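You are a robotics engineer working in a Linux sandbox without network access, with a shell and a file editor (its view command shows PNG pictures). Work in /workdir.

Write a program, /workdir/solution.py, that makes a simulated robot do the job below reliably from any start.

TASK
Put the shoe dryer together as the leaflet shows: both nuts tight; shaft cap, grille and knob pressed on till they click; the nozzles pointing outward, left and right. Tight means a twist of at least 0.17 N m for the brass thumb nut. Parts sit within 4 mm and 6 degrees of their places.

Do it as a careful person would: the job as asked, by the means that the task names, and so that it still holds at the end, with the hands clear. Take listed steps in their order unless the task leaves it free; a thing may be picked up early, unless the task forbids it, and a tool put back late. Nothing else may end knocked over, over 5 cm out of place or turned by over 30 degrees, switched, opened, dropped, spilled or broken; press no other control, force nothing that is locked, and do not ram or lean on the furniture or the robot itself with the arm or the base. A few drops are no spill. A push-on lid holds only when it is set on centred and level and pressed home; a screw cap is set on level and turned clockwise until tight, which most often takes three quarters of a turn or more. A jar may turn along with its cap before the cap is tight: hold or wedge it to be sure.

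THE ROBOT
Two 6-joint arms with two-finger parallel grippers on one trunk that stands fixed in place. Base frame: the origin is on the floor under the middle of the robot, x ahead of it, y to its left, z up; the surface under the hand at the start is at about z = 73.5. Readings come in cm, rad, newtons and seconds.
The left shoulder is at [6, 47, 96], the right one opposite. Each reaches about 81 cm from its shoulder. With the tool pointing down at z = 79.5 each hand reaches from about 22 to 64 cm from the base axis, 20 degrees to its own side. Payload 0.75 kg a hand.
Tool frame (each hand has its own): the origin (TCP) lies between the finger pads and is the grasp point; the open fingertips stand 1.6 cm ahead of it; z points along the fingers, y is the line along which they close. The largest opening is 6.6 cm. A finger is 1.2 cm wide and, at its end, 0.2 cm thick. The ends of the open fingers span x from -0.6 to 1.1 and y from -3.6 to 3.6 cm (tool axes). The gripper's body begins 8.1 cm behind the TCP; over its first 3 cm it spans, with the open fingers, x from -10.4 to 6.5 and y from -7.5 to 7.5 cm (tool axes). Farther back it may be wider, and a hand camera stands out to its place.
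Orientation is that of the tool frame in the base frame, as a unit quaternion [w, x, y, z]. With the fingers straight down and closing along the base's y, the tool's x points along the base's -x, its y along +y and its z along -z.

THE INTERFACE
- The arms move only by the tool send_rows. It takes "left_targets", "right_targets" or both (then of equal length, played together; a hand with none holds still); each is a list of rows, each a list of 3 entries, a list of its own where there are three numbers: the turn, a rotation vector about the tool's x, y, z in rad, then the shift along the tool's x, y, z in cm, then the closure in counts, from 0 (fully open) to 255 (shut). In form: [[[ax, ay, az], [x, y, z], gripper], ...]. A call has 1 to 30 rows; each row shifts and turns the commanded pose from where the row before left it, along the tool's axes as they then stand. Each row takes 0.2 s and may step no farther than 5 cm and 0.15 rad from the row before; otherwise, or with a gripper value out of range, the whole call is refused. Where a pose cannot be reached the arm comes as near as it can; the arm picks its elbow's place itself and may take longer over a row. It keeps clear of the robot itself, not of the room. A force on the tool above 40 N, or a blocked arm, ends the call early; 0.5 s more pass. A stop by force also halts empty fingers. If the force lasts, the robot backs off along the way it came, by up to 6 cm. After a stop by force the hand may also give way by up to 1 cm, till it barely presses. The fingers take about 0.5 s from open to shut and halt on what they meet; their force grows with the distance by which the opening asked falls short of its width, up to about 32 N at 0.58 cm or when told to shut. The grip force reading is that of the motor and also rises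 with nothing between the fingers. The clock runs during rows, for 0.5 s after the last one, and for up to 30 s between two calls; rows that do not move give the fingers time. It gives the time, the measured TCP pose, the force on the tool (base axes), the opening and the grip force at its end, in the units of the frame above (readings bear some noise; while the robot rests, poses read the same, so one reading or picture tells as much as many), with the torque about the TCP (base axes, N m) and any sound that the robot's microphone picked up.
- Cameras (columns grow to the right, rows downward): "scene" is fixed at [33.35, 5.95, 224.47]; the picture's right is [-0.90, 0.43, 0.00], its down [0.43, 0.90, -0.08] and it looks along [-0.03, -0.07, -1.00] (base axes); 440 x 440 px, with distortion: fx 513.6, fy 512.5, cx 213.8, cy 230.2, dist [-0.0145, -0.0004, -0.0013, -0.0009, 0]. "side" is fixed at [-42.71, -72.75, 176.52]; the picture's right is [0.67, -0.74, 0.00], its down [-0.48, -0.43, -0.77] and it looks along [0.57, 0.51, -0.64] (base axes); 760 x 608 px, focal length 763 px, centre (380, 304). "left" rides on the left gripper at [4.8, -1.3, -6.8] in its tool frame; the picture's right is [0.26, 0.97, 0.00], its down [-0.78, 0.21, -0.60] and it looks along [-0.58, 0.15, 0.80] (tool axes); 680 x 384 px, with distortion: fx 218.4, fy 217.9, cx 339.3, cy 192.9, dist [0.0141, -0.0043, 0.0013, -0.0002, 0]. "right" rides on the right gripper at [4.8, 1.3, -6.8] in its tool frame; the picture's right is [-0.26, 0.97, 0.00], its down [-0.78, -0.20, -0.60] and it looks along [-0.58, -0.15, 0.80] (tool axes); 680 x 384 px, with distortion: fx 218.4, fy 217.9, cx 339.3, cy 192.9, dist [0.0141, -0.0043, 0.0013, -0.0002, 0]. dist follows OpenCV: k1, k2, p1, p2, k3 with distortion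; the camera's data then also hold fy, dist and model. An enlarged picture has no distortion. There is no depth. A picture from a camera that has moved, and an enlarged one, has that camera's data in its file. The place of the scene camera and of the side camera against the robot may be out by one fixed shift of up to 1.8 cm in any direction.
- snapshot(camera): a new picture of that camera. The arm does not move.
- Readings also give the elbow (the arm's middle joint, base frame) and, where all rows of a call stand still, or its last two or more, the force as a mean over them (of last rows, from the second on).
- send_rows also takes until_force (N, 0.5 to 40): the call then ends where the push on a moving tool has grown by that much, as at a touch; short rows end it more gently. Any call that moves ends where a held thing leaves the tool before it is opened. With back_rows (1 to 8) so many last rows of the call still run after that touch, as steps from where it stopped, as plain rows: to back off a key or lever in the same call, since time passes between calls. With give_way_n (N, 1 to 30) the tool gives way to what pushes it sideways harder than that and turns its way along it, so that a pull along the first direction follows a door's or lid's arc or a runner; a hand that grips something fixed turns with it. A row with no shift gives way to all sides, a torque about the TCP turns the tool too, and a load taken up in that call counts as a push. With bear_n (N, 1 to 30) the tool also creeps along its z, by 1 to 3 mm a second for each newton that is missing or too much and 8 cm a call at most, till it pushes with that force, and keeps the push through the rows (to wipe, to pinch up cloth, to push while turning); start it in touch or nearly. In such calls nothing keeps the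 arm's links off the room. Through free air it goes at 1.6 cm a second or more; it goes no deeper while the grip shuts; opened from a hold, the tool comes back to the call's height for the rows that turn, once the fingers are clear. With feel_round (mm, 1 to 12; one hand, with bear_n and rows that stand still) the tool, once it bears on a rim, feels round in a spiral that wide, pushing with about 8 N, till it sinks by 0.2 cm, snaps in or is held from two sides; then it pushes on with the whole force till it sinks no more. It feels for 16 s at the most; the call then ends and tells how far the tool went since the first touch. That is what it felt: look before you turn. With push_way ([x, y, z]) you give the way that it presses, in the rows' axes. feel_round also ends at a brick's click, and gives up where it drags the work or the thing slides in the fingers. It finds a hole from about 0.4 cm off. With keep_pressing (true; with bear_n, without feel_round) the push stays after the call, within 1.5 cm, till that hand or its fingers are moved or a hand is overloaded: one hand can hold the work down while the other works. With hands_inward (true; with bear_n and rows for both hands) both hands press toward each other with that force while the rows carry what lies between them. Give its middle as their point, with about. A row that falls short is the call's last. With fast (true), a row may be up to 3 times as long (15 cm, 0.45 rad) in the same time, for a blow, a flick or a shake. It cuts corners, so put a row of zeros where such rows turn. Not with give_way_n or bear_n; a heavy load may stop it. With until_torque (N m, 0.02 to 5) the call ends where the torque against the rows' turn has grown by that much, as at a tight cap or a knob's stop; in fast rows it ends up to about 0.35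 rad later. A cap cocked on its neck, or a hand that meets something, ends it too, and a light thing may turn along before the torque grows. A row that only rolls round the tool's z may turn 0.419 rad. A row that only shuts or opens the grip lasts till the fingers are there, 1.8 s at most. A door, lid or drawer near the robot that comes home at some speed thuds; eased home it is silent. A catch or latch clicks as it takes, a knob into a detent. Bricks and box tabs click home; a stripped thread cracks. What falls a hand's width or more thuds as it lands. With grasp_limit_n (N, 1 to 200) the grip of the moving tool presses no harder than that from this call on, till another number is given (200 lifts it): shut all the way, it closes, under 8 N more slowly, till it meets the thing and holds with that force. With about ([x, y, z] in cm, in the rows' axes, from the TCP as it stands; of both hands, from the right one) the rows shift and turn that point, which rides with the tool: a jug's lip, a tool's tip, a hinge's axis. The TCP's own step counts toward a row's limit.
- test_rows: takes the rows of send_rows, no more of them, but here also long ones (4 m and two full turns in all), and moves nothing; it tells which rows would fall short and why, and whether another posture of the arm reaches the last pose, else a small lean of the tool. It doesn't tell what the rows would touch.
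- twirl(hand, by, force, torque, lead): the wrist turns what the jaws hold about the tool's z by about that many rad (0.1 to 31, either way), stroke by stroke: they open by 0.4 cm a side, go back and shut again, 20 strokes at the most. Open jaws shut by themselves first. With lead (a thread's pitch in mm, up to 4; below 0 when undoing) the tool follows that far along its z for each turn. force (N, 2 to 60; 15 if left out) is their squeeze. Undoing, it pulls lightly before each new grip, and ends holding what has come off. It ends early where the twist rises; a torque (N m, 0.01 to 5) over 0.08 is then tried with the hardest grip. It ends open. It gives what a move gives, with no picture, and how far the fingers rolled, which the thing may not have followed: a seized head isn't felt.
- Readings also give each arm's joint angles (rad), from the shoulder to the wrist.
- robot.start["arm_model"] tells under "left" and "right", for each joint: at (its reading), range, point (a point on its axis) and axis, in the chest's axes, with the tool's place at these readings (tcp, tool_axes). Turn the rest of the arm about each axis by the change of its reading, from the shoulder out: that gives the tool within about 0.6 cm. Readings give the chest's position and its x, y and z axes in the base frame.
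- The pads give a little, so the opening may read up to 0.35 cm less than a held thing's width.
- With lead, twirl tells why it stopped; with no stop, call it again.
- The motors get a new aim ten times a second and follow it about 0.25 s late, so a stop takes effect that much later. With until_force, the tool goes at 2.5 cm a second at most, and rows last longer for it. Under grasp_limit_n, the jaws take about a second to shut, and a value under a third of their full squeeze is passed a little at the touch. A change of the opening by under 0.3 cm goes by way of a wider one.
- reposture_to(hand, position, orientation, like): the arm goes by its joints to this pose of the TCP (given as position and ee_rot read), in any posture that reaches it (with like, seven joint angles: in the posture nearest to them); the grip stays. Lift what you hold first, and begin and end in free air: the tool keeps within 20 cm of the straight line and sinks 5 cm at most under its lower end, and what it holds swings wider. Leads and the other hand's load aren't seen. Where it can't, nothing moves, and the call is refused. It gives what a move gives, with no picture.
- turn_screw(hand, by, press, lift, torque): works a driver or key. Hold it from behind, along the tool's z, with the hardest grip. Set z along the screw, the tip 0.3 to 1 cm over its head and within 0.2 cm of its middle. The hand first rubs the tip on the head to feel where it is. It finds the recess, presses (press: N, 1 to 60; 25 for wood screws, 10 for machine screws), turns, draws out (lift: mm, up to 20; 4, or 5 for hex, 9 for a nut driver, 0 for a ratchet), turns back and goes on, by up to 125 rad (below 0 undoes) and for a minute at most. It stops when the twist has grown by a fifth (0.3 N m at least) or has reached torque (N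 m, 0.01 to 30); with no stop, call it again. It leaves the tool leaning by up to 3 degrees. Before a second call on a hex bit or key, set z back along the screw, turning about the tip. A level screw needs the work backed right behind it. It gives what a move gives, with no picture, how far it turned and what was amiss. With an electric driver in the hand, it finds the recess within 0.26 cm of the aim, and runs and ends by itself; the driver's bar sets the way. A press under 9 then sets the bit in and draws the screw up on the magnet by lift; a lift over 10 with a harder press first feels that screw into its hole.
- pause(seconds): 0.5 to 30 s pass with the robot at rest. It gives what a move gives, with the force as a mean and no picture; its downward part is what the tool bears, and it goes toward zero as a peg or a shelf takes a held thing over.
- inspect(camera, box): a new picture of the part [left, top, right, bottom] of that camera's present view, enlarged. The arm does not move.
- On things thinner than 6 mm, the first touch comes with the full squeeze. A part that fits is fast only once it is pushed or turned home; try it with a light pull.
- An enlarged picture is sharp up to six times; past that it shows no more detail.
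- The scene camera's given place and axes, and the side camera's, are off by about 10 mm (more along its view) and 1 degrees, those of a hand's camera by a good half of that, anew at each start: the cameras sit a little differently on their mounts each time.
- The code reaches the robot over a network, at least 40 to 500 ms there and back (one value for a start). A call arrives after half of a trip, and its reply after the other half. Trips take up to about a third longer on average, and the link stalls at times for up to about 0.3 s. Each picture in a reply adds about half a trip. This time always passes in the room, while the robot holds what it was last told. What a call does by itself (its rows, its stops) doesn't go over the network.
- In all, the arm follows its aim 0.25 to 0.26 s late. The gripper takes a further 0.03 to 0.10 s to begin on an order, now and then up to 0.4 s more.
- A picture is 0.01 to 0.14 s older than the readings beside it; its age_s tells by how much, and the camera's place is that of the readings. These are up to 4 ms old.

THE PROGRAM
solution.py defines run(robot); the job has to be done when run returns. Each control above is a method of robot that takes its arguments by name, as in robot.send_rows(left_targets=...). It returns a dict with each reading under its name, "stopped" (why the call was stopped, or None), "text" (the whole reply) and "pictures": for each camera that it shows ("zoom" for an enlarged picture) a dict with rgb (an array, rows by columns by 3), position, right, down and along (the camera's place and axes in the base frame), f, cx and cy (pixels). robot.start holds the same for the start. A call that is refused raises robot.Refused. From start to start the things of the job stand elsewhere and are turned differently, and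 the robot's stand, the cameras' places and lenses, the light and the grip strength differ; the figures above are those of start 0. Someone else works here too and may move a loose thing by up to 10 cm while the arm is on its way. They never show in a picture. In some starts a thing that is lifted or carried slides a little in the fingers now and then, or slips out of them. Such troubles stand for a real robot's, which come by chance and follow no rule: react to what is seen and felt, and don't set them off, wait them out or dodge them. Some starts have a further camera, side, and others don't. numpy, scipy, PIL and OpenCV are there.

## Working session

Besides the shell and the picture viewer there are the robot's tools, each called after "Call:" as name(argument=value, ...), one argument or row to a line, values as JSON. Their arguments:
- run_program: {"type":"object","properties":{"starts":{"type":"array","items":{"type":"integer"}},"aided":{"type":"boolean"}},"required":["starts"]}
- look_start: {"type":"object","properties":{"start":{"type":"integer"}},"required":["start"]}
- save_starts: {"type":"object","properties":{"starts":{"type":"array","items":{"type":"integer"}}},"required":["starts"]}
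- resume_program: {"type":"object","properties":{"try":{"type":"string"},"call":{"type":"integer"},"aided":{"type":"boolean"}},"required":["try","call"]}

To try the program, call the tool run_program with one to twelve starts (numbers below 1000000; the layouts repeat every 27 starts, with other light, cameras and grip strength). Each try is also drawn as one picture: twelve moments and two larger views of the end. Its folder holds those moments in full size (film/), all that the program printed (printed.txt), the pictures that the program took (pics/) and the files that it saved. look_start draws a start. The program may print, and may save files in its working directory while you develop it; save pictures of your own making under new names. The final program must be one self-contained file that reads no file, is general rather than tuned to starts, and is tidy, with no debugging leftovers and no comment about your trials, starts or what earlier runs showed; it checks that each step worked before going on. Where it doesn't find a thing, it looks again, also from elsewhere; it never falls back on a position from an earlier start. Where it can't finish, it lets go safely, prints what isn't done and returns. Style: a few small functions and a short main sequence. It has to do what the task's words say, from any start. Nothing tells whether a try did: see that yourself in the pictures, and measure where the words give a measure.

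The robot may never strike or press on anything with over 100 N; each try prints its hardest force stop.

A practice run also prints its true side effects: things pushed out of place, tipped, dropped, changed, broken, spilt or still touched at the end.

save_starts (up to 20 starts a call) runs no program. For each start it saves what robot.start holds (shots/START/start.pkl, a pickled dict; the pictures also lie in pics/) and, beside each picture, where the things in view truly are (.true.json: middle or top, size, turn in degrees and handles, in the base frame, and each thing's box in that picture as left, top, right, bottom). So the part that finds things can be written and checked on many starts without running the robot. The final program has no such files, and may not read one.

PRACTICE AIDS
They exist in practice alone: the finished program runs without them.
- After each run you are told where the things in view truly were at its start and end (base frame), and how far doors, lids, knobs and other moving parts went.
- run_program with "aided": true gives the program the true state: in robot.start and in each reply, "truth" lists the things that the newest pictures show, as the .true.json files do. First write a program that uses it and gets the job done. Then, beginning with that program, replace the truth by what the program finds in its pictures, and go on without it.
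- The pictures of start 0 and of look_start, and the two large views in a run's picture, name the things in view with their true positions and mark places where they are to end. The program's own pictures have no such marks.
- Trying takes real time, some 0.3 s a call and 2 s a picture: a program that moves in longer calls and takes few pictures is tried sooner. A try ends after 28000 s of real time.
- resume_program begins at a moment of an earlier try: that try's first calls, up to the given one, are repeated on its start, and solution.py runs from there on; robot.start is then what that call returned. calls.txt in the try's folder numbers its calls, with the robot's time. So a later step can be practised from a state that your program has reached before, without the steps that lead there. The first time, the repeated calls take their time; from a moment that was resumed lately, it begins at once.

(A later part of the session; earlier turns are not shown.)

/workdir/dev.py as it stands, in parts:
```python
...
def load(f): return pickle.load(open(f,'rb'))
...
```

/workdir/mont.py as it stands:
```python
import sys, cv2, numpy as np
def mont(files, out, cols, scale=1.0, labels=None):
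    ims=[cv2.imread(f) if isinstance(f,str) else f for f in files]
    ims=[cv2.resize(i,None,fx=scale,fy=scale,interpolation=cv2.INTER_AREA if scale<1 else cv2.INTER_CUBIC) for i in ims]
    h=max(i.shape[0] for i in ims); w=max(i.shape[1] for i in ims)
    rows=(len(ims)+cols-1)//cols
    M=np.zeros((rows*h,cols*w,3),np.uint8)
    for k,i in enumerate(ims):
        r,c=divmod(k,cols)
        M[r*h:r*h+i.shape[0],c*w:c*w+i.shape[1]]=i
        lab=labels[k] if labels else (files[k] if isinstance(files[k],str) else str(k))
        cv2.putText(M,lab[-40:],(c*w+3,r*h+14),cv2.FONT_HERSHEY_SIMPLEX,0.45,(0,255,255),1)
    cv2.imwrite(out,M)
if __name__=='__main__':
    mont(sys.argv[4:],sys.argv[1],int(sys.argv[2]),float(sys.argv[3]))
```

```bash
cd /workdir && cat src/a_geom.py src/b_models.py
```

```text
import itertools
import math

import cv2
import numpy as np
from scipy.interpolate import CubicSpline
from scipy.spatial import ConvexHull
from scipy.spatial.transform import Rotation

TABLE = 73.5
UP = np.array([0.0, 0.0, 1.0])
DEG = math.pi / 180
inv = np.linalg.inv
norm = np.linalg.norm


# ---------------------------------------------------------------- poses

def pose(place=(0, 0, 0), axes=None):
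    T = np.eye(4)
    T[:3, 3] = place
    if axes is not None:
        T[:3, :3] = axes
    return T


def turn(vector):
    return cv2.Rodrigues(np.array(vector, float))[0]


def turn_of(axes):
    return Rotation.from_matrix(axes).as_rotvec()


def flat(x, y, z, yaw=0.0):
    return pose((x, y, z), turn((0, 0, yaw)))


def yaw_of(T):
    return math.atan2(T[1, 0] - T[0, 1], T[0, 0] + T[1, 1])


def wrap(angle):
    return (angle + math.pi) % (2 * math.pi) - math.pi


def unit(v):
    return v / np.maximum(norm(v, axis=-1, keepdims=True), 1e-9)


def carry(T, points):
    return np.asarray(points, float) @ T[:3, :3].T + T[:3, 3]


def shifted(T, shift):
    return pose(T[:3, 3] + shift, T[:3, :3])


def nudged(T, step, pivot):
    """T shifted by step[:3] and turned by step[3:] about pivot."""
    R = turn(step[3:])
    return pose(pivot + step[:3] + R @ (T[:3, 3] - pivot), R @ T[:3, :3])


def offset(T, start, point=(0, 0, 0)):
    """Shift of a body point and turn that lead from start to T."""
    return np.r_[carry(T, point) - carry(start, point), turn_of(T[:3, :3] @ start[:3, :3].T)]


def between(a, b):
    """The shortest turn from direction a to direction b."""
    axis = np.cross(a, b)
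    return turn(unit(axis) * math.atan2(norm(axis), np.dot(a, b)))


def angle_between(a, b):
    return math.atan2(norm(np.cross(a, b)), np.dot(a, b))


# ---------------------------------------------------------------- shapes

class Hull:
    """A convex solid."""

    def __init__(self, corners, planes=None):
        if planes is None:
            hull = ConvexHull(corners)
            corners = hull.points[hull.vertices]
            planes = np.unique(hull.equations.round(5), axis=0)
        self.corners, self.planes = corners, planes
        self.middle = corners.mean(0)
        self.radius = norm(corners - self.middle, axis=1).max()

    def moved(self, T):
        normals = self.planes[:, :3] @ T[:3, :3].T
        return Hull(carry(T, self.corners), np.c_[normals, self.planes[:, 3] - normals @ T[:3, 3]])

    def gap(self, points):
        return (points @ self.planes[:, :3].T + self.planes[:, 3]).max(-1)

    def hides(self, points, eye, skin=0.04):
        rays = eye - points
        along = np.clip(((self.middle - points) * rays).sum(1) / (rays * rays).sum(1), 0, 1)
        hidden = norm(points + along[:, None] * rays - self.middle, axis=1) < self.radius
        if hidden.any():
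            height = points[hidden] @ self.planes[:, :3].T + self.planes[:, 3] + skin
            rate = rays[hidden] @ self.planes[:, :3].T
            cut = -height / np.where(abs(rate) < 1e-9, 1e-9, rate)
            enter = np.where(rate < 0, cut, 0).max(1)
            hidden[hidden] = np.maximum(enter, 0) < np.where(rate >= 0, cut, 1).min(1)
        return hidden


class Shape:
    """What a thing shows: sharp edges (point, tangent, shade), round sections whose
    outline depends on the view (centre, axis, shade, radius, taper) and solid hulls.
    Shade is 1 where the inner (left) side is the lighter one, -1 the darker, 0 either."""

    def __init__(self, edges=(), sections=(), hulls=()):
        self.edges = np.reshape(edges, (-1, 7))
        self.sections = np.reshape(sections, (-1, 9))
        self.hulls = list(hulls)

    def __add__(self, other):
        return Shape(np.r_[self.edges, other.edges], np.r_[self.sections, other.sections],
                     self.hulls + other.hulls)

    def moved(self, T):
        def move(rows):
            return np.c_[carry(T, rows[:, :3]), rows[:, 3:6] @ T[:3, :3].T, rows[:, 6:]]
        return Shape(move(self.edges), move(self.sections), [h.moved(T) for h in self.hulls])

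    def at(self, *places):
        return sum((self.moved(flat(*p)) for p in places), Shape())

    def corners(self):
        return np.concatenate([h.corners for h in self.hulls] or [self.edges[:, :3]])

    def contours(self, eye):
        """Points and tangents of all edges and outlines, as seen from eye."""
        centre, axis, shade, radius, taper = np.split(self.sections, [3, 6, 7, 8], axis=1)
        rise = ((eye - centre) * axis).sum(1, keepdims=True)
        across = eye - centre - rise * axis
        cos = (radius + taper * rise) / np.maximum(norm(across, axis=1, keepdims=True), 1e-6)
        sin = np.sqrt(np.clip(1 - cos ** 2, 0, 1))
        rows = [self.edges]
        for side in (-1, 1):
            out = cos * unit(across) + side * sin * np.cross(axis, unit(across))
            point = centre + radius * out
            tangent = unit(np.cross(eye - point, out - taper * axis))
            rows.append(np.c_[point, tangent, shade][abs(cos[:, 0]) < 0.97])
        return np.concatenate(rows)


def circle(radius, z, shade=0, count=None):
    a = np.linspace(0, 2 * math.pi, count or 16 + 12 * round(radius * 2), endpoint=False)
    return Shape([(radius * math.cos(t), radius * math.sin(t), z, -math.sin(t), math.cos(t), 0, shade) for t in a])


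def path(points, shade=0, spacing=0.25):
    shape = Shape()
    for a, b in itertools.pairwise(np.array(points, float)):
        count = max(1, round(norm(b - a) / spacing))
        shape += Shape([(*(a + (k + 0.5) / count * (b - a)), *unit(b - a), shade) for k in range(count)])
    return shape


def rectangle(x, y, z, shade=0, corner=0.0, spacing=0.25):
    """The level outline from -x to x and -y to y, its corners rounded."""
    angles = np.linspace(0, math.pi / 2, 4 if corner else 1)
    points = [(a * (x - corner) + corner * math.cos(t), b * (y - corner) + corner * math.sin(t), z)
              for k, (a, b) in enumerate([(1, 1), (-1, 1), (-1, -1), (1, -1)]) for t in angles + k * math.pi / 2]
    return path(points + points[:1], shade, spacing)


def solid(*spans):
    return Shape(hulls=[Hull(np.array(list(itertools.product(*spans)), float))])


def block(x, y, low, high, shade=0, spacing=0.25):
    shape = solid((-x, x), (-y, y), (low, high)) + rectangle(x, y, high, shade, 0, spacing)
    for a, b in itertools.product((-x, x), (-y, y)):
        shape += path([(a, b, low), (a, b, high)], 0, spacing)
    return shape


def cone(r0, z0, r1, z1, shade=0, spacing=0.2):
    count = max(1, round((z1 - z0) / spacing))
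    steps = (np.arange(count) + 0.5) / count
    sections = [(0, 0, z0 + s * (z1 - z0), 0, 0, 1, shade, r0 + s * (r1 - r0), (r1 - r0) / (z1 - z0)) for s in steps]
    corners = np.r_[circle(r0, z0, 0, 14).edges, circle(r1, z1, 0, 14).edges][:, :3]
    return Shape(sections=sections, hulls=[Hull(corners)])


def rod(radius, low, high, shade=0, spacing=0.2):
    return cone(radius, low, radius, high, shade, spacing)


def ring(inner, outer, z):
    """A level ring that is lighter than what lies beside it."""
    return circle(inner, z, -1) + circle(outer, z, 1)


def bead(edges, radius, shade=0):
    """A rounded edge whose middle line runs along the given edges."""
    rows = edges.edges
    return Shape(sections=np.c_[rows[:, :6], np.tile((shade, radius, 0), (len(rows), 1))])


def horn(knots, count=28):
    """A bent pipe through the knots (x, z, radius); also the pose of its mouth."""
    curve = CubicSpline(np.linspace(0, 1, len(knots)), knots)
    steps = np.linspace(0, 1, count + 1)
    sections, frames = [], []
    for (x, z, r), (dx, dz, dr) in zip(curve(steps), curve(steps, 1)):
        frames.append(pose((x, 0, z), turn((0, math.atan2(dx, dz), 0))))
        sections.append((x, 0, z, *frames[-1][:3, 2], 0, r, dr / math.hypot(dx, dz)))
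    rims = [circle(s[7] - 0.02, 0, 0, 12).moved(T).edges[:, :3] for s, T in zip(sections, frames)]
    hulls = [Hull(np.r_[a, b]) for a, b in itertools.pairwise(rims[::4])]
    return Shape(sections=sections, hulls=hulls), frames[-1]


# ---------------------------------------------------------------- the parts (cm, origin under the middle)

RIM, DECK, SPIGOT = 6.0, 6.4, 2.0
RINGS = [(9.2, 0), (-9.2, 0)]
GUIDES = [(4.2, 0), (-4.2, 0)]
STUDS = [(0, 5.6), (0, -5.6)]
TIMER = (5.2, -5.2)
SPIGOTS = [(10.2, 4.0), (-10.2, 4.0), (10.2, -4.0), (-10.2, -4.0)]


def at_height(spots, z):
    return [(x, y, z) for x, y in spots]


def pin(radius, low, high, face, shade):
    return rod(radius, low, high - 0.2, shade) + circle(face, high, 1)


def box_shape():
    """The outside of the housing."""
    shape = rectangle(13.35, 7.45, 0.1, -1, 0.9, 0.5) + solid((-13.2, 13.2), (-7.2, 7.2), (0, 0.4))
    for k in (-1, 1):
        shape += solid((-13.0, 13.0), (k * 7.1, k * 7.5), (0.2, 5.85))
        shape += solid((k * 13.1, k * 13.5), (-7.0, 7.0), (0.2, 5.85))
    return shape


def pins_shape():
    """The studs and the timer's shaft."""
    return (pin(0.24, RIM, 7.85, 0.21, 0).at(*at_height(STUDS, 0))
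            + pin(0.295, 5.2, 7.3, 0.21, -1).at((*TIMER, 0)))


def inside_shape():
    """What the open housing shows."""
    corners = [(0.79, 2.72), (0.79, 3.59), (-0.79, 3.59), (-0.79, 2.72), (-0.49, 2.72), (-0.49, 3.31),
               (0.49, 3.31), (0.49, 2.72), (0.79, 2.72)]
    guide = path(at_height(corners, 3.4), 1) + solid((-0.75, 0.75), (3.35, 3.55), (0.4, 3.3))
    return (bead(rectangle(13.3, 7.28, 5.8, 0, 0.65, 0.4), 0.16)
            + ring(2.09, 2.41, 1.5).at(*at_height(RINGS, 0))
            + guide.at(*[(x, y, 0, a) for x, y in GUIDES for a in (0, math.pi)])
            + circle(2.04, 1.53, 1) + pin(0.29, 1.7, 4.75, 0.19, -1)
            + (rod(0.79, 0.4, RIM, -1, 0.4) + circle(0.79, RIM)).at(*at_height(STUDS, 0))
            + block(1.49, 1.28, 0.4, 5.12, 1, 0.3).at((5.22, -5.3, 0)))


def lid_shape():
    spigot = (rod(1.3, 0.4, 2.15) + cone(1.3, 2.15, 1.19, 2.6) + ring(0.98, 1.19, 2.6) + circle(1.3, 0.4, -1))
    return (solid((-13.5, 13.5), (-7.5, 7.5), (0, 0.4)) + rectangle(13.5, 7.5, 0.4, 1, 0, 0.4)
            + circle(2.37, 0.4, -1) + circle(0.36, 0.4, -1).at(*at_height(STUDS, 0))
            + circle(0.435, 0.4, -1).at((*TIMER, 0)) + spigot.at(*at_height(SPIGOTS, 0)))


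def filter_shape():
    frame = path([(0.2, -0.4, 0.79), (2.8, -0.4, 0.79), (2.8, -0.4, 4.36), (0.2, -0.4, 4.36), (0.2, -0.4, 0.79)], -1)
    return block(3.2, 0.4, 0, 4.8, 1) + frame.at((0, 0, 0), (-3, 0, 0)).at((0, 0, 0, 0), (0, 0, 0, math.pi))


def grille_shape():
    rings = sum((circle(r, 1.17) for r in (2.19, 1.8, 1.59, 1.2, 0.99, 0.6)), Shape())
    return rod(2.8, 0.28, 1.17) + circle(2.8, 0.28) + circle(2.8, 1.17) + rod(2.3, 0, 0.28) + rings


def tube_shape(height):
    shoulder = height - SPIGOT
    return (rod(1.7, 0, shoulder - 0.04, -1) + circle(1.71, 0, -1) + circle(1.68, shoulder - 0.04)
            + rod(1.3, shoulder, height - 0.3) + circle(1.14, height) + circle(1.03, height, -1))


def nozzle_shape():
    pipe, mouth = horn([(-0.03, 2.4, 1.74), (0.275, 4.1, 1.59), (1.125, 5.165, 1.484),
                        (2.67, 5.93, 1.287), (4.21, 6.455, 1.036)])
    opening = circle(0.87, 0.03, -1, 40) + circle(0.98, 0.03, 0, 40)
    return pipe + opening.moved(mouth) + rod(1.72, 0, 2.4) + circle(1.72, 0)


SHAPES = {
    "housing": box_shape() + pins_shape() + inside_shape(),
    "lid": lid_shape(),
    "fan": (Shape(hulls=rod(2.7, 0, 2.2).hulls) + ring(2.09, 2.7, 2.2) + ring(0.35, 0.7, 2.2)
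            + circle(2.68, 0) + circle(2.7, 2.0, 1)),
    "cap": (rod(0.7, 0, 1.2, 0, 0.1) + circle(0.7, 0, 0, 40) + circle(0.7, 1.2, 0, 40)
            + cone(0.7, 1.2, 0.37, 1.5) + circle(0.37, 1.5, 1, 30)),
    "filter": filter_shape(),
    "pot": rod(2.0, 0, 4.0) + circle(1.99, 0.05) + bead(circle(1.8, 3.97), 0.2) + Shape(hulls=rod(1.85, 4, 4.2).hulls),
    "nut": rod(1.19, 0, 0.9, 0, 0.1) + circle(1.19, 0, 0, 50) + circle(1.17, 0.9, 0, 70) + circle(0.32, 0.9, -1, 30),
    "grille": grille_shape(),
    "knob": rod(1.2, 0, 1.35, 0, 0.1) + circle(1.19, 0, 0, 50) + circle(1.14, 1.46, 1, 70),
    "long tube": tube_shape(14.2),
    "short tube": tube_shape(8.2),
    "nozzle": nozzle_shape(),
}


def finger_edges(width):
    """The fingers' outline as the hand camera sees it, in the tool frame."""
    shape = Shape()
    for k in (-1, 1):
        corners = [(1.49, 1.58, -1.5), (0.89, 0.15, 1.6), (0.89, 0, 1.6), (-0.12, 0, 1.6), (-2.09, 0.56, -4)]
        shape += path([(x, k * (width / 2 + y), z) for x, y, z in corners], -k, 0.12)
    return shape


def finger_hulls(width, margin=0.0):
    sections = [(1.6, -0.15, 0.9, 0, 0.2), (-1.5, -1.25, 1.5, 0.1, 1.6), (-5.5, -2.9, 3.1, 0.2, 3.1), (-8.1, -3, 3, 0, 3)]
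    return [Hull(np.array([(x, k * (width / 2 + y), z + margin) for z, x0, x1, y0, y1 in sections
                           for x in (x0 - margin, x1 + margin) for y in (y0 - margin, y1 + margin)])) for k in (-1, 1)]
```

```bash
cd /workdir && cat src/c_track.py src/d_chain.py
```

```text
# ---------------------------------------------------------------- fitting shapes to pictures

class Lens:
    """A pinhole camera at a pose."""

    def __init__(self, picture, camera):
        self.f, self.centre = picture["f"], np.array([picture["cx"], picture["cy"]])
        self.size, self.camera, self.eye = np.array(picture["rgb"].shape[1::-1]), camera, camera[:3, 3]

    def local(self, points):
        return (points - self.camera[:3, 3]) @ self.camera[:3, :3]

    def pixels(self, points):
        p = self.local(points)
        return self.centre + self.f * p[..., :2] / np.maximum(p[..., 2:], 0.1)

    def inside(self, points, margin=3):
        at = self.pixels(points)
        return ((at > margin) & (at < self.size - 1 - margin)).all(-1) & (self.local(points)[..., 2] > 1)

    def on_level(self, pixels, z):
        """Where the rays of these pixels meet the height z."""
        flat_rays = (np.asarray(pixels, float) - self.centre) / self.f
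        rays = flat_rays @ self.camera[:3, :2].T + self.camera[:3, 2]
        return self.camera[:3, 3] + rays * (z - self.camera[2, 3]) / np.minimum(rays[..., 2:], -0.05)


class View(Lens):
    """An undistorted picture, its camera's pose and the solids that block it."""

    def __init__(self, picture, camera, blockers=()):
        super().__init__(picture, camera)
        self.rgb, self.blockers, self.maps = np.ascontiguousarray(picture["rgb"]), list(blockers), {}
        light = cv2.GaussianBlur(np.log(self.rgb.astype(np.float32) + 20), (0, 0), 0.9)
        gx, gy = (cv2.Sobel(light, -1, a, 1 - a, scale=1 / 8) for a in (1, 0))
        mean = np.full((1, 3), 1 / 3)
        self.tensor = cv2.merge([cv2.transform(g, mean) for g in (gx * gx, gx * gy, gy * gy)])
        self.slope = cv2.merge([cv2.transform(g, mean) for g in (gx, gy)])
        self.faint = max(0.018, 3.0 * math.sqrt(np.median(self.tensor[::4, ::4, 0])))

    def free(self, points):
        seen = self.inside(points)
        for hull in self.blockers:
            seen[seen] = ~hull.hides(points[seen], self.camera[:3, 3])
        return seen

    def visible(self, shape, T, most=900):
        """The contour samples of the shape at T (in its own frame) that this view shows."""
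        eye = carry(inv(T), self.camera[:3, 3])
        rows = shape.contours(eye)
        rows = rows[self.inside(carry(T, rows[:, :3]))]
        for hull in shape.hulls:
            rows = rows[~hull.hides(rows[:, :3], eye)]
        rows = rows[self.free(carry(T, rows[:, :3]))]
        rows = rows[abs((unit(rows[:, :3] - eye) * rows[:, 3:6]).sum(1)) < 0.985]
        return rows[np.linspace(0, len(rows) - 1, min(len(rows), most)).astype(int)]

    def project(self, rows, T):
        points = carry(T, rows[:, :3])
        at = self.pixels(points)
        along = unit(self.pixels(points + 0.01 * rows[:, 3:6] @ T[:3, :3].T) - at)
        return points, at, np.c_[-along[:, 1], along[:, 0]]

    def sample(self, image, at):
        at = at.astype(np.float32)
        return cv2.remap(image, at[..., 0], at[..., 1], cv2.INTER_LINEAR)

    def contrast(self, tensor, nx, ny):
        """Edge contrast across the normal (nx, ny), less that along it."""
        across = nx * nx * tensor[..., 0] + 2 * nx * ny * tensor[..., 1] + ny * ny * tensor[..., 2]
        along = tensor[..., 0] + tensor[..., 2] - across
        return np.sqrt(np.maximum(across - 3 * along, 0))

    def nearest_edges(self, at, normals, shades, reach):
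        """Per sample: the signed distance to the likeliest edge, and its strength."""
        steps = np.arange(-reach - 1, reach + 2)
        spots = at[:, None] + steps[:, None] * normals[:, None]
        along = 1.5 * np.c_[normals[:, 1], -normals[:, 0]][:, None]
        tensor = sum(self.sample(self.tensor, spots + k * along) for k in (-1, 0, 1)) / 3
        c = self.contrast(tensor, normals[:, :1], normals[:, 1:])
        left, mid, right = c[:, :-2], c[:, 1:-1], c[:, 2:]
        rise = (self.sample(self.slope, spots[:, 1:-1]) * normals[:, None]).sum(2) * shades[:, None]
        strength = (mid / (mid + 0.5 * self.faint)) ** 2 * ((mid > left) & (mid >= right) & (rise <= 0))
        best = np.arange(len(at)), (strength * np.exp(-(steps[1:-1] / (1.3 * reach)) ** 2)).argmax(1)
        fine = 0.5 * (left - right)[best] / np.minimum((left - 2 * mid + right)[best], -1e-9)
        return steps[1:-1][best[1]] + np.clip(fine, -0.5, 0.5), strength[best]

    def edge_maps(self, cell):
        """Coarse maps of edge strength for eight directions."""
        if cell not in self.maps:
            maps = []
            for a in np.arange(8) * math.pi / 8:
                c = self.contrast(self.tensor, math.cos(a), math.sin(a))
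                c = cv2.dilate(c * c / (c * c + 2 * self.faint ** 2), np.ones((cell + 1, cell + 1)))
                maps.append(cv2.GaussianBlur(c[cell // 2::cell, cell // 2::cell], (0, 0), 0.6))
            self.maps[cell] = np.array(maps)
        return self.maps[cell]

    def best_shifts(self, shape, T, reach, count):
        """Poses, shifted across the view by up to reach cm, whose edges match best."""
        rows = self.visible(shape, T, 260)
        if len(rows) < 12:
            return []
        points, at, normals = self.project(rows, T)
        scale = self.f / self.local(points)[:, 2].mean()
        cell = int(np.clip(math.sqrt(reach * scale) / 2, 2, 8))
        n = math.ceil(reach * scale / cell)
        maps = np.pad(self.edge_maps(cell), ((0, 0), (n, n + 1), (n, n + 1)))
        bins = np.round(np.arctan2(normals[:, 1], normals[:, 0]) * 8 / math.pi).astype(int) % 8
        score = sum(maps[b, v:v + 2 * n + 1, u:u + 2 * n + 1] for b, (u, v) in zip(bins, (at // cell).astype(int)))
        peaks = np.argwhere(score == cv2.dilate(score, np.ones((5, 5))))
        peaks = sorted(peaks, key=lambda p: -score[tuple(p)])[:count]
        eye, middle = self.camera[:3, 3], points.mean(0)
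        aims = [middle + self.camera[:3, :2] @ ((p[::-1] - n) * cell / scale) for p in peaks]
        return [pose(eye, between(middle - eye, aim - eye)) @ pose(-eye) @ T for aim in aims]


class Fit:
    """A fitted pose, the share of its edges that were found, and its covariance about the middle."""

    def __init__(self, T, score=0.0, count=0, cover=np.eye(6) * 99, middle=(0, 0, 0)):
        self.T, self.score, self.count, self.cover, self.middle = T, score, count, cover, middle
        self.spread = np.sqrt(np.diag(cover))


def doubt(shift, tilt, axes=np.eye(3)):
    """Information matrix for a pose known to shift (cm) and tilt (degrees) along axes."""
    sigma = np.r_[np.broadcast_to(shift, 3), np.broadcast_to(tilt, 3) * DEG]
    frame = np.kron(np.eye(2), axes)
    return frame @ np.diag(sigma ** -2.0) @ frame.T


def edge_equations(view, rows, T, pivot, reach):
    points, at, normals = view.project(rows, T)
    miss, strength = view.nearest_edges(at, normals, rows[:, 6], reach)
    p = view.local(points)
    pull = np.c_[normals, -(normals * p[:, :2]).sum(1) / p[:, 2]] * (view.f / p[:, 2:]) @ view.camera[:3, :3].T
    return np.c_[pull, np.cross(points - pivot, pull)], miss, strength, view.f / p[:, 2]


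def refine(shape, views, T, prior, information, reaches=(9, 6, 4, 3, 2, 2)):
    """Move T till the shape's edges lie on those of the views."""
    middle = shape.corners().mean(0)
    for k, reach in enumerate(reaches):
        if k % 2 == 0:
            seen = [(v, rows) for v in views for rows in [v.visible(shape, T)] if len(rows) > 5]
        if not seen:
            return Fit(T)
        pivot = carry(T, middle)
        parts = [edge_equations(v, rows, T, pivot, reach) for v, rows in seen]
        J, miss, strength, scale = (np.concatenate(p) for p in zip(*parts))
        noise = np.hypot(0.6, 0.012 * scale)
        drift, step = offset(T, prior, middle), np.zeros(6)
        for width in (0.6 * reach, 0.35 * reach, 0.2 * reach):
            weight = strength / (1 + ((miss - J @ step) / np.hypot(width, noise)) ** 2) ** 2
            weight *= 0.15 / (noise ** 2 + 0.01 * reach ** 2)
            H = J.T @ (J * weight[:, None]) + information
            step = np.linalg.solve(H, J.T @ (weight * miss) - information @ drift)
        T = nudged(T, step, pivot)
    score = np.mean(strength * np.exp(-0.5 * ((miss - J @ step) / (1.6 * noise)) ** 2))
    return Fit(T, score, len(miss), inv(H), middle)


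def locate(shape, views, prior, information, reach=0.0, tries=3):
    """The best fit within about reach cm of the prior pose."""
    starts = [prior] + (views[0].best_shifts(shape, prior, reach, tries) if reach else [])
    fits = [refine(shape, views, T, prior, information) for T in starts]
    most = max(f.count for f in fits)
    return max(fits, key=lambda f: f.score * min(1, f.count / (0.6 * most + 1)))


# ---------------------------------------------------------------- kinematics and calibration

SIDES = ("left", "right")


def about_y(a):
    c, s = math.cos(a), math.sin(a)
    return np.array([[c, 0, s], [0, 1, 0], [-s, 0, c]])


def about_z(a):
    c, s = math.cos(a), math.sin(a)
    return np.array([[c, -s, 0], [s, c, 0], [0, 0, 1]])


def camera_pose(picture):
    u, _, v = np.linalg.svd(np.c_[picture["right"], picture["down"], picture["along"]])
    return pose(picture["position"], u @ v)


def read_pose(reply, side):
    w, x, y, z = reply[side + "_ee_rot"]
    return pose(reply[side + "_position"], Rotation.from_quat([x, y, z, w]).as_matrix())


class Chain:
    """One arm's geometry, in the angles swing, shoulder, elbow, roll, pitch and spin."""

    def __init__(self, start, side):
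        model = start["arm_model"][side]
        _, shoulder, _, elbow, _, wrist, _ = np.array(model["point"])
        self.shoulder = shoulder + start["chest position"]
        self.upper, self.lower, self.hand = norm(elbow - shoulder), norm(wrist - elbow), norm(model["tcp"] - wrist)
        self.bend = angle_between(UP, elbow - shoulder) - model["at"][1]

    def links(self, q):
        """Elbow, wrist and tool pose."""
        swing = about_z(q[0])
        elbow = self.shoulder + self.upper * (swing @ about_y(q[1] + self.bend))[:, 2]
        forearm = swing @ about_y(q[1] + q[2])
        wrist = elbow + self.lower * forearm[:, 2]
        axes = forearm @ about_z(q[3]) @ about_y(q[4]) @ about_z(q[5])
        return elbow, wrist, pose(wrist + self.hand * axes[:, 2], axes)

    def tool(self, q):
        return self.links(q)[2]

    def stretch(self, T):
        return norm(T[:3, 3] - self.hand * T[:3, 2] - self.shoulder)

    def joints(self, T):
        x, y, z = T[:3, 3] - self.hand * T[:3, 2] - self.shoulder
        far = math.hypot(x, y, z)
        knee = math.acos(np.clip((far ** 2 - self.upper ** 2 - self.lower ** 2) / (2 * self.upper * self.lower), -1, 1))
        lift = math.atan2(self.lower * math.sin(knee), self.upper + self.lower * math.cos(knee))
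        swing, upper = math.atan2(y, x), math.atan2(math.hypot(x, y), z) - lift
        M = (about_z(swing) @ about_y(upper + knee)).T @ T[:3, :3]
        return np.array([swing, upper - self.bend, knee + self.bend, math.atan2(M[1, 2], M[0, 2]),
                         math.acos(np.clip(M[2, 2], -1, 1)), math.atan2(M[2, 1], -M[2, 0])])


class Calibration:
    """A Kalman filter for the joints' errors, the cameras' mounts and the housing's place."""

    SLOTS = {"left": 0, "right": 15, "scene": 30, "side": 36, "housing": 42}

    def __init__(self, start):
        self.chains = {side: Chain(start, side) for side in SIDES}
        self.mounts = {name: camera_pose(picture) for name, picture in start["pictures"].items()}
        for side in SIDES:
            self.mounts[side] = inv(read_pose(start, side)) @ self.mounts[side]
        arm = np.r_[[0.4] * 3, np.array([0.7] * 3 + [0.6, 0.5, 0.5, 3, 3, 3, 0.4, 0.4, 0.4]) * DEG]
        fixed = [1.2] * 3 + [1.2 * DEG] * 3
        self.state, self.cover = np.zeros(45), np.diag(np.r_[arm, arm, fixed, fixed, 9, 9, 1] ** 2)

    def errors(self, side, q, state=None):
        """How far the joints truly lie from their readings: zero errors and sag."""
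        x = (self.state if state is None else state)[self.SLOTS[side] + 6:]
        pitch = q[1] + q[2]
        sag = (0, x[6] * math.sin(q[1] + 0.2), x[7] * math.sin(pitch), 0, x[8] * math.sin(pitch + q[4]), 0)
        return x[:6] + sag

    def mount(self, name, state=None):
        x = (self.state if state is None else state)[self.SLOTS[name]:]
        return self.mounts[name] @ pose(x[:3], turn(x[3:6]))

    def camera(self, name, q=None, state=None):
        if name not in SIDES:
            return self.mount(name, state)
        return self.chains[name].tool(q + self.errors(name, q, state)) @ self.mount(name, state)

    def housing(self, state=None):
        x, y, yaw = (self.state if state is None else state)[-3:]
        return flat(x, y, TABLE, yaw)

    def doubt_housing(self, shift, yaw, T=None):
        if T is not None:
            self.state[-3:] = *T[:2, 3], yaw_of(T)
        self.cover[-3:, -3:] += np.diag([shift ** 2, shift ** 2, yaw ** 2])

    def update(self, miss, cover):
        """Take in a measurement whose miss(state) should be zero; tell how unlikely it was."""
        x = self.state.copy()
        for _ in range(2):
            here = miss(x)
            J = np.array([miss(x + d) - here for d in np.eye(len(x)) * 1e-5]).T / 1e-5
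            news, spread = J @ (x - self.state) - here, J @ self.cover @ J.T + cover
            surprise = math.sqrt(news @ np.linalg.solve(spread, news))
            gain = self.cover @ J.T @ inv(spread + cover * max(0, surprise - 3.5) ** 2)
            x = self.state + gain @ news
        self.state, self.cover = x, self.cover - gain @ J @ self.cover
        return surprise

    def see_housing(self, name, q, view, fit):
        seen = inv(view.camera) @ fit.T
        return self.update(lambda x: offset(self.camera(name, q, x) @ seen, self.housing(x), fit.middle),
                           4 * fit.cover + inv(doubt(0.04, 0.12)))

    def see_fingers(self, side, view, fit):
        seen = inv(view.camera) @ fit.T
        return self.update(lambda x: offset(self.mount(side, x) @ seen, np.eye(4), fit.middle),
                           4 * fit.cover + inv(doubt(0.02, 0.15)))
```

```bash
cd /workdir && cat src/e_arm.py dev.py exp/e3.py build.py truth.py
```

```text
# ---------------------------------------------------------------- moving and looking

OPEN = 6.6
PLAY = np.array([0.13, 1.1, 0.4, 0.28, 0.33, 0.2]) * DEG


class Trouble(Exception):
    """A step that did not work out."""


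def steps_between(a, b, size):
    count = max(1, math.ceil(np.max(np.abs(b - a) / size)))
    return [a + (b - a) * k / count for k in range(1, count + 1)]


def line(start, end, spacing):
    step = offset(end, start)
    count = max(1, math.ceil(norm(step[:3]) / spacing), math.ceil(norm(step[3:]) / 0.1))
    return [nudged(start, step * k / count, start[:3, 3]) for k in range(1, count + 1)]


def zoom_box(view, middle, radius):
    """The part of a view that holds a ball, or None where enlarging gains little."""
    half = max(radius * view.f / max(view.local(middle)[2], 1), view.size[1] / 12) * view.size / view.size[1]
    if half[1] > 0.4 * view.size[1]:
        return None
    at = np.clip(view.pixels(middle), half, view.size - 1 - half)
    return [int(v) for v in np.round(np.r_[at - half, at + half])]


class Arm:
    """One arm. Poses given to it and by it are true ones; joint angles are as read."""

    def __init__(self, robot, side, calibration):
        self.robot, self.side, self.calibration = robot, side, calibration
        self.chain, self.lens = calibration.chains[side], robot.start["pictures"][side]
        self.lag, self.closure, self.load = np.zeros(6), 0, None
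        self.note(robot.start)

    def note(self, reply):
        self.reply = reply
        self.q = self.chain.joints(read_pose(reply, self.side))
        self.width = reply[self.side + "_grip_width"]
        self.force = np.array(reply[self.side + "_contact_force"])

    def tool(self, q=None):
        q = self.q if q is None else q
        return self.chain.tool(q + self.calibration.errors(self.side, q))

    def joints_for(self, T):
        q = self.chain.joints(T)
        return q - self.calibration.errors(self.side, q)

    def send(self, aims, **options):
        """Send the commanded poses that follow the present one as rows."""
        rows, last = [], self.chain.tool(self.q + self.lag)
        for aim in aims:
            for T in line(last, aim, 4.5):
                step, last = inv(last) @ T, T
                rows.append([turn_of(step[:3, :3]).tolist(), step[:3, 3].tolist(), self.closure])
        for k in range(0, len(rows), 30):
            self.note(self.robot.send_rows(**{self.side + "_targets": rows[k:k + 30]}, **options))
            if self.reply["stopped"]:
                break
        return self.reply["stopped"]

    def follow(self, path, **options):
        """Go through these joint angles, leading each joint by the play that its friction causes."""
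        lag, last, aims, run = self.lag, self.q, [], np.zeros(6)
        for q in path:
            run = np.where(run * (q - last) >= 0, run, 0) + q - last
            lag = lag + (np.sign(run) * PLAY - lag) * np.clip(abs(run) / (0.12 * DEG) - 0.3, 0, 1)
            aims.append(self.chain.tool(q + lag))
            last = q
        stopped = self.send(aims, **options)
        self.lag = np.where(abs(run) > 0.6 * DEG, lag, np.clip(last + lag - self.q, -PLAY, PLAY))
        if stopped:
            self.lag = lag * (1, 0, 1, 1, 1, 1)
        return stopped

    def glide(self, T, spacing=2.0, **options):
        return self.follow([self.joints_for(P) for P in line(self.tool(), T, spacing)], **options)

    def swing(self, *waypoints):
        path = [self.q]
        for q in waypoints:
            path += steps_between(path[-1], q, np.array([3.5, 3.5, 4, 4, 4, 5.5]) * DEG)
        return self.follow(path[1:])

    def settle(self, T, point=(0, 0, 1.6), within=0.07, tries=6):
        """Correct till the tool's point lies over its place; tell the miss."""
        for k in range(tries + 1):
            miss = offset(T, self.tool(), point)
            if k == tries or norm(miss[:2]) < within and abs(miss[2]) < 0.3 and norm(miss[3:]) < 1.2 * DEG:
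                return miss
            self.glide(shifted(T, -UP * miss[2] * (abs(miss[2]) < 0.3)))

    def grip(self, width, **options):
        self.closure = round(255 * float(np.clip(1 - width / OPEN, 0, 1)))
        self.send([self.chain.tool(self.q + self.lag)] * 2, **options)

    def camera(self):
        return self.calibration.camera(self.side, self.q)

    def look(self, middle=None, radius=None):
        """The hand camera's whole view, or the enlarged part round a ball."""
        height, width = self.lens["rgb"].shape[:2]
        box = None if middle is None else zoom_box(Lens(self.lens, self.camera()), middle, radius)
        picture = self.robot.inspect(camera=self.side, box=box or [0, 0, width, height])["pictures"]["zoom"]
        tool = self.tool()
        return View(picture, self.camera(), [h.moved(tool) for h in finger_hulls(self.width, 0.1)])

    def find_fingers(self):
        """Measure how the camera sits on the hand."""
        for radius, reach, depths in ((99, 1.5, np.arange(-3, 4) * 0.5), (3.5, 0.2, [0])):
            shape, tool = finger_edges(self.width), self.tool()
            view = self.look(carry(tool, (0, 0, 1)), radius)
            view.blockers = []
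            fits = [locate(shape, [view], shifted(tool, d * view.camera[:3, 2]), doubt(0.6, 0.8), reach) for d in depths]
            fit = refine(shape, [view], max(fits, key=lambda f: f.score).T, tool, doubt(0.6, 0.8))
            print(self.side, "fingers", round(fit.score, 2), offset(fit.T, tool, (0, 0, 1.6))[:3])  #dbg
            if fit.score < 0.66:
                return False
            self.calibration.see_fingers(self.side, view, fit)
        return True
import sys,pickle,glob,time,os
sys.path.insert(0,'/workdir')
from mont import mont
PAR={}
def P(n,v): return PAR.setdefault(n,v)
for f in sorted(glob.glob('/workdir/src/[a-y]_*.py')): exec(compile(open(f).read(),f,'exec'))
np.set_printoptions(precision=2,suppress=True,linewidth=200)
def quat(q): return Rotation.from_quat([q[1],q[2],q[3],q[0]]).as_matrix()
def campose(p):
    u,_,v=np.linalg.svd(np.c_[p['right'],p['down'],p['along']]); return pose(p['position'],u@v)
def load(f): return pickle.load(open(f,'rb'))
def overlay(view,shape,T,col=(0,255,0),im=None,gamma=0.7):
    if im is None: im=(255*(view.rgb[:,:,::-1]/255.)**gamma).astype('u1').copy()
    rows=view.visible(shape,T,3000)
    if len(rows):
        _,at,n=view.project(rows,T); d,s=view.nearest_edges(at,n,rows[:,6],3)
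        for a,dd,ss in zip(at,d,s): cv2.circle(im,tuple(np.round(a*4).astype(int)),3,col if abs(dd)<1.5 and ss>.25 else (0,0,255),-1,cv2.LINE_AA,2)
    return im
def merge(tiles,k=3):
    f=tiles[0]['f']; n=440*k
    cx=max(t['cx'] for t in tiles); cy=max(t['cy'] for t in tiles); rgb=np.zeros((n,n,3),'u1')
    for t in tiles:
        s=f/t['f']; M=np.array([[s,0,cx-s*t['cx']],[0,s,cy-s*t['cy']]])
        cv2.warpAffine(t['rgb'],M,(n,n),rgb,cv2.INTER_LINEAR,cv2.BORDER_TRANSPARENT)
    return dict(tiles[0],rgb=rgb,f=f,cx=cx,cy=cy)
import json
def pic(f):
    p=json.load(open(f[:-4]+'.json')); p={k:(np.array(v) if isinstance(v,list) else v) for k,v in p.items()}; p['rgb']=cv2.imread(f)[:,:,::-1]; return p
import pickle
np.set_printoptions(precision=2,suppress=True,linewidth=200)
def down(x,y,z,yaw=0): return pose((x,y,z),about_z(yaw)@about_y(math.pi))
def run(robot):
    import sys; sys.stdout=open('log.txt','w')
    cal=Calibration(robot.start); arms=[Arm(robot,s,cal) for s in SIDES]; out={'truth':list(robot.start['truth']),'hand':[]}
    for arm,k in zip(arms,(1,-1)):
        arm.swing(arm.joints_for(shifted(arm.tool(),UP*6)),arm.joints_for(down(24,k*66,106,0)))
        ok=arm.find_fingers()
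    out['tiles']=[]
    for u in(0,146,292):
        for v in(0,146,292):
            r=robot.inspect(camera='scene',box=[u,v,u+148,v+148]); out['tiles'].append(r['pictures']['zoom']); out['truth']+=r['truth']
    for arm,k in zip(arms,(1,-1)):
        for x,y,yaw in((30,42,0),(48,40,0),(44,14,-0.6),(28,12,-0.6)):
            arm.swing(arm.joints_for(down(x,k*y,106,k*yaw)))
            r=robot.inspect(camera=arm.side,box=[0,0,680,384]); out['hand'].append((arm.side,arm.q,arm.camera(),arm.tool(),r['pictures']['zoom']))
        arm.swing(arm.joints_for(down(24,k*66,106,0)))
        q0=arm.q.copy(); d=np.array([3,-4,4,3,3,3])*DEG; e=[]
        for j in range(5):
            q=q0+d*(1-j%2); arm.swing(q); e.append((q-arm.q)*np.sign(d)*(1-2*(j%2)))
        out[arm.side+'play']=(PLAY+np.mean(e[1:],0)/2)/DEG
    out['state']=cal.state,cal.cover; out['start']=robot.start
    pickle.dump(out,open('survey.pkl','wb'))
    sys.stdout.close(); sys.stdout=sys.__stdout__
"""build.py [--final] [--upto LETTER] [extra files]: concatenate src/*.py (+extras) into solution.py"""
import sys,glob,re
a=sys.argv[1:]; final='--final' in a; a=[x for x in a if x!='--final']; upto='z'
if '--upto' in a: i=a.index('--upto'); upto=a[i+1]; del a[i:i+2]
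t=''.join(open(f).read() for f in [f for f in sorted(glob.glob('/workdir/src/*.py')) if f.split('/')[-1][0]<=upto]+a)
if final: t=''.join(l for l in t.splitlines(True) if not l.rstrip().endswith('#dbg')); t=re.sub(r'\n{4,}','\n\n\n',t).rstrip()+'\n'
compile(t,'solution.py','exec'); open('/workdir/solution.py','w').write(t); print(len(t.splitlines()),'lines')
import json,glob,pickle,numpy as np
def things(s):
    best={}
    for f in glob.glob(f'shots/{s}/pics/*.true.json'):
        for t in json.load(open(f))['things']:
            best[(t['name'],tuple(t['centre']))]=t
    return list(best.values())
if __name__=='__main__':
  for s in range(27):
    T=things(s); d=pickle.load(open(f'shots/{s}/start.pkl','rb'))
    def g(n): return ' '.join('(%.0f,%.0f%s)'%(t['centre'][0],t['centre'][1],(',%d'%t['yaw']) if n in('dryer h','dryer l','blue') else '') for t in T if t['name'].startswith(n))
    h=[t for t in T if t['name']=='dryer housing'][0]
    print(s,len(T),'z',h['foot_top_z'][0],'H',g('dryer h'),'L',g('dryer l'),'F',g('blue'),'fan',g('yellow'),'cap',g('red'),'pot',g('green'),'lt',g('long'),'st',g('short'),'nz',g('orange'))
  for s in range(27):
    d=pickle.load(open(f'shots/{s}/start.pkl','rb')); p=d['pictures']
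    print(s,d['chest position'],np.round(d['arm_model']['left']['point'][1],1),p['scene']['position'],p['scene']['f'],p['scene']['rgb'].shape[:2],'side' in p and p['side']['position'],p['left']['f'],p['right']['f'],d['left_position'],d['right_position'])
```

```bash
cd /workdir && ls runs | tr '\n' ' ' && for d in runs/011_* runs/012_*; do echo -n "$d: "; cat $d/log.txt | tr '\n' ';'; echo; done; ls start0 start0/pics v | head -50
```

```text
003_start2 004_start2 005_start2 006_start2 007_start2 007_start5 007_start7 007_start9 008_start2 008_start9 009_start2 010_start0 010_start1 010_start2 011_start10 011_start11 011_start12 011_start13 011_start14 011_start3 011_start4 011_start5 011_start6 011_start7 011_start8 011_start9 012_start15 012_start16 012_start17 012_start18 012_start19 012_start20 012_start21 012_start22 012_start23 012_start24 012_start25 012_start26 runs/011_start10: left fingers 0.82 [ 0.23  0.46 -0.59];left fingers 0.82 [ 0.02  0.01 -0.08];right fingers 0.89 [-0.09 -0.62 -0.3 ];right fingers 0.91 [-0.    0.02 -0.02];
runs/011_start11: left fingers 0.85 [ 0.   -0.11 -0.14];left fingers 0.87 [ 0.02  0.01 -0.1 ];right fingers 0.95 [-0.28  0.13  0.66];right fingers 0.94 [-0.01  0.01  0.02];
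runs/011_start12: left fingers 0.85 [-0.58 -0.01  0.14];left fingers 0.84 [-0.    0.01  0.  ];right fingers 0.92 [ 0.01  0.22 -0.04];right fingers 0.93 [ 0.01  0.   -0.06];
runs/011_start13: left fingers 0.91 [ 0.69  0.08 -0.57];left fingers 0.93 [ 0.02  0.   -0.02];right fingers 0.91 [-0.8  -0.28  0.44];right fingers 0.92 [0.01 0.   0.01];
runs/011_start14: left fingers 0.86 [-0.18  0.4  -0.29];left fingers 0.89 [ 0.    0.   -0.02];right fingers 0.88 [ 0.43  0.25 -0.72];right fingers 0.91 [ 0.02  0.01 -0.05];
runs/011_start3: left fingers 0.87 [-1.05 -0.21  0.92];left fingers 0.87 [-0.    0.    0.02];right fingers 0.9 [ 0.07 -0.32 -0.56];right fingers 0.92 [ 0.01  0.02 -0.04];
runs/011_start4: left fingers 0.86 [-0.49 -0.18 -0.29];left fingers 0.85 [ 0.01  0.   -0.03];right fingers 0.91 [-0.14  0.66  0.73];right fingers 0.92 [ 0.    0.01 -0.02];
runs/011_start5: left fingers 0.89 [ 0.14 -0.3  -0.51];left fingers 0.92 [ 0.    0.01 -0.02];right fingers 0.87 [-0.25  0.41  0.72];right fingers 0.85 [0.   0.02 0.  ];
runs/011_start6: left fingers 0.88 [-0.85 -0.3   0.78];left fingers 0.86 [ 0. -0.  0.];right fingers 0.93 [-0.09  0.45  0.03];right fingers 0.94 [ 0.01  0.01 -0.03];
runs/011_start7: left fingers 0.9 [ 0.28 -0.25 -0.17];left fingers 0.91 [-0.    0.01 -0.05];right fingers 0.93 [-0.64 -0.06  0.1 ];right fingers 0.94 [-0.    0.01 -0.01];
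runs/011_start8: left fingers 0.85 [0.11 0.12 0.12];left fingers 0.87 [ 0.01  0.01 -0.09];right fingers 0.92 [-0.26  0.33  0.45];right fingers 0.9 [ 0.01  0.01 -0.01];
runs/011_start9: left fingers 0.9 [ 0.06 -0.41 -0.21];left fingers 0.93 [ 0.02 -0.   -0.03];right fingers 0.84 [0.65 0.23 0.11];right fingers 0.84 [ 0.03  0.01 -0.04];
runs/012_start15: left fingers 0.92 [ 0.37  0.38 -0.66];left fingers 0.93 [ 0.01  0.01 -0.06];right fingers 0.92 [-0.26  0.52  0.33];right fingers 0.93 [ 0.    0.01 -0.01];
runs/012_start16: left fingers 0.9 [0.58 0.17 0.27];left fingers 0.91 [ 0.    0.01 -0.02];right fingers 0.93 [-0.19  0.07  1.02];right fingers 0.93 [0.   0.02 0.01];
runs/012_start17: left fingers 0.88 [-0.3  -0.38  0.29];left fingers 0.88 [-0.01  0.01  0.02];right fingers 0.9 [ 0.57  0.76 -0.06];right fingers 0.92 [ 0.03  0.02 -0.09];
runs/012_start18: left fingers 0.88 [-0.21 -0.25 -0.81];left fingers 0.91 [ 0.01  0.01 -0.08];right fingers 0.8 [ 0.09 -0.91  0.44];right fingers 0.82 [0.01 0.01 0.  ];
runs/012_start19: left fingers 0.89 [1.01 0.65 0.31];left fingers 0.89 [-0.    0.01 -0.  ];right fingers 0.88 [-0.29 -0.21  1.05];right fingers 0.91 [ 0.    0.02 -0.  ];
runs/012_start20: left fingers 0.87 [ 0.54 -0.01  0.2 ];left fingers 0.9 [ 0.01 -0.   -0.02];right fingers 0.91 [ 0.53  0.11 -0.12];right fingers 0.91 [ 0.01  0.02 -0.03];
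runs/012_start21: left fingers 0.86 [-0.24 -0.19 -0.51];left fingers 0.87 [ 0.01  0.02 -0.07];right fingers 0.79 [-0.31 -0.11 -0.8 ];right fingers 0.78 [ 0.02  0.01 -0.09];
runs/012_start22: left fingers 0.88 [-0.09 -0.11 -0.2 ];left fingers 0.89 [ 0.01  0.02 -0.03];right fingers 0.92 [-0.33  0.72 -0.27];right fingers 0.92 [ 0.01  0.02 -0.03];
runs/012_start23: left fingers 0.82 [-0.85 -0.18  0.69];left fingers 0.83 [-0.   -0.   -0.02];right fingers 0.9 [ 0.27 -0.08 -0.17];right fingers 0.92 [ 0.02  0.02 -0.01];
runs/012_start24: left fingers 0.83 [-0.63 -0.83  1.26];left fingers 0.82 [-0.01 -0.03  0.01];right fingers 0.93 [ 1.01 -0.92 -0.93];right fingers 0.93 [ 0.03  0.01 -0.05];
runs/012_start25: left fingers 0.85 [ 0.35 -0.32 -0.67];left fingers 0.88 [ 0.02  0.01 -0.06];right fingers 0.93 [ 0.29 -0.64 -0.31];right fingers 0.93 [ 0.01  0.02 -0.03];
runs/012_start26: left fingers 0.87 [ 0.34  0.36 -0.6 ];left fingers 0.89 [ 0.01  0.   -0.01];right fingers 0.87 [ 0.53 -0.36  0.18];right fingers 0.88 [ 0.02  0.01 -0.05];
start0:
pics

start0/pics:
000_left.json
000_left.png
000_right.json
000_right.png
000_scene.json
000_scene.png
000_side.json
000_side.png

v:
a.png
b.png
c.png
```

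```bash
cd /workdir && export OMP_NUM_THREADS=1 && cat > t14.py <<'E'
from dev import *
for s in range(27):
    f=glob.glob(f'runs/01[0-2]_start{s}/survey.pkl')
    if not f: print(s,'none'); continue
    d=load(f[0]); print(s,d.get('leftplay'),d.get('rightplay'))
E
python t14.py; cat mont.py
```

```text
0 None None
1 None None
2 None None
3 [0.14 0.78 0.52 0.27 0.44 0.2 ] [0.12 0.74 0.41 0.27 0.31 0.11]
4 [0.12 0.79 0.56 0.36 0.27 0.17] [0.15 0.73 0.46 0.22 0.33 0.18]
5 [0.16 0.76 0.54 0.25 0.4  0.31] [0.14 0.77 0.66 0.29 0.2  0.17]
6 [0.11 0.75 0.55 0.28 0.16 0.14] [0.3  0.74 0.58 0.22 0.33 0.3 ]
7 [ 0.08  0.71  0.52  0.36  0.26 -0.04] [0.1  0.69 0.51 0.26 0.35 0.02]
8 [0.24 0.81 0.58 0.2  0.27 0.25] [0.21 0.92 0.66 0.2  0.27 0.12]
9 [0.25 0.67 0.52 0.28 0.26 0.3 ] [0.05 0.72 0.57 0.33 0.39 0.2 ]
10 [0.21 0.83 0.54 0.28 0.2  0.23] [0.13 0.69 0.49 0.29 0.31 0.14]
11 [0.18 0.72 0.49 0.25 0.26 0.23] [0.16 0.82 0.58 0.29 0.27 0.16]
12 [0.17 0.65 0.57 0.27 0.24 0.14] [0.15 0.63 0.54 0.23 0.21 0.04]
13 [0.14 0.69 0.42 0.27 0.46 0.14] [0.19 0.68 0.44 0.26 0.33 0.16]
14 [0.16 0.81 0.43 0.29 0.44 0.07] [0.18 0.57 0.34 0.27 0.48 0.19]
15 [0.1  0.71 0.52 0.31 0.32 0.15] [0.17 0.7  0.57 0.25 0.34 0.13]
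16 [ 0.08  0.74  0.51  0.35  0.32 -0.02] [0.3  0.7  0.56 0.19 0.26 0.3 ]
17 [0.14 0.75 0.35 0.33 0.5  0.19] [0.09 0.8  0.43 0.34 0.32 0.15]
18 [0.23 0.64 0.38 0.24 0.33 0.35] [0.05 0.61 0.43 0.32 0.41 0.05]
19 [0.26 0.8  0.54 0.16 0.42 0.23] [0.14 0.71 0.64 0.24 0.28 0.09]
20 [0.28 0.56 0.5  0.17 0.3  0.29] [0.25 0.77 0.5  0.26 0.25 0.27]
21 [0.19 0.61 0.48 0.24 0.32 0.07] [-0.02  0.71  0.47  0.31  0.35 -0.02]
22 [0.22 0.77 0.53 0.27 0.33 0.21] [0.25 0.66 0.53 0.25 0.29 0.25]
23 [0.12 0.63 0.27 0.28 0.61 0.11] [0.08 0.9  0.61 0.3  0.4  0.05]
24 [0.18 0.72 0.47 0.21 0.4  0.18] [0.25 0.96 0.81 0.3  0.23 0.24]
25 [0.19 0.64 0.47 0.28 0.22 0.16] [0.2  0.69 0.38 0.23 0.37 0.22]
26 [0.22 0.74 0.48 0.29 0.36 0.24] [0.26 0.77 0.45 0.19 0.33 0.27]
import sys, cv2, numpy as np
def mont(files, out, cols, scale=1.0, labels=None):
    ims=[cv2.imread(f) if isinstance(f,str) else f for f in files]
    ims=[cv2.resize(i,None,fx=scale,fy=scale,interpolation=cv2.INTER_AREA if scale<1 else cv2.INTER_CUBIC) for i in ims]
    h=max(i.shape[0] for i in ims); w=max(i.shape[1] for i in ims)
    rows=(len(ims)+cols-1)//cols
    M=np.zeros((rows*h,cols*w,3),np.uint8)
    for k,i in enumerate(ims):
        r,c=divmod(k,cols)
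        M[r*h:r*h+i.shape[0],c*w:c*w+i.shape[1]]=i
        lab=labels[k] if labels else (files[k] if isinstance(files[k],str) else str(k))
        cv2.putText(M,lab[-40:],(c*w+3,r*h+14),cv2.FONT_HERSHEY_SIMPLEX,0.45,(0,255,255),1)
    cv2.imwrite(out,M)
if __name__=='__main__':
    mont(sys.argv[4:],sys.argv[1],int(sys.argv[2]),float(sys.argv[3]))
```

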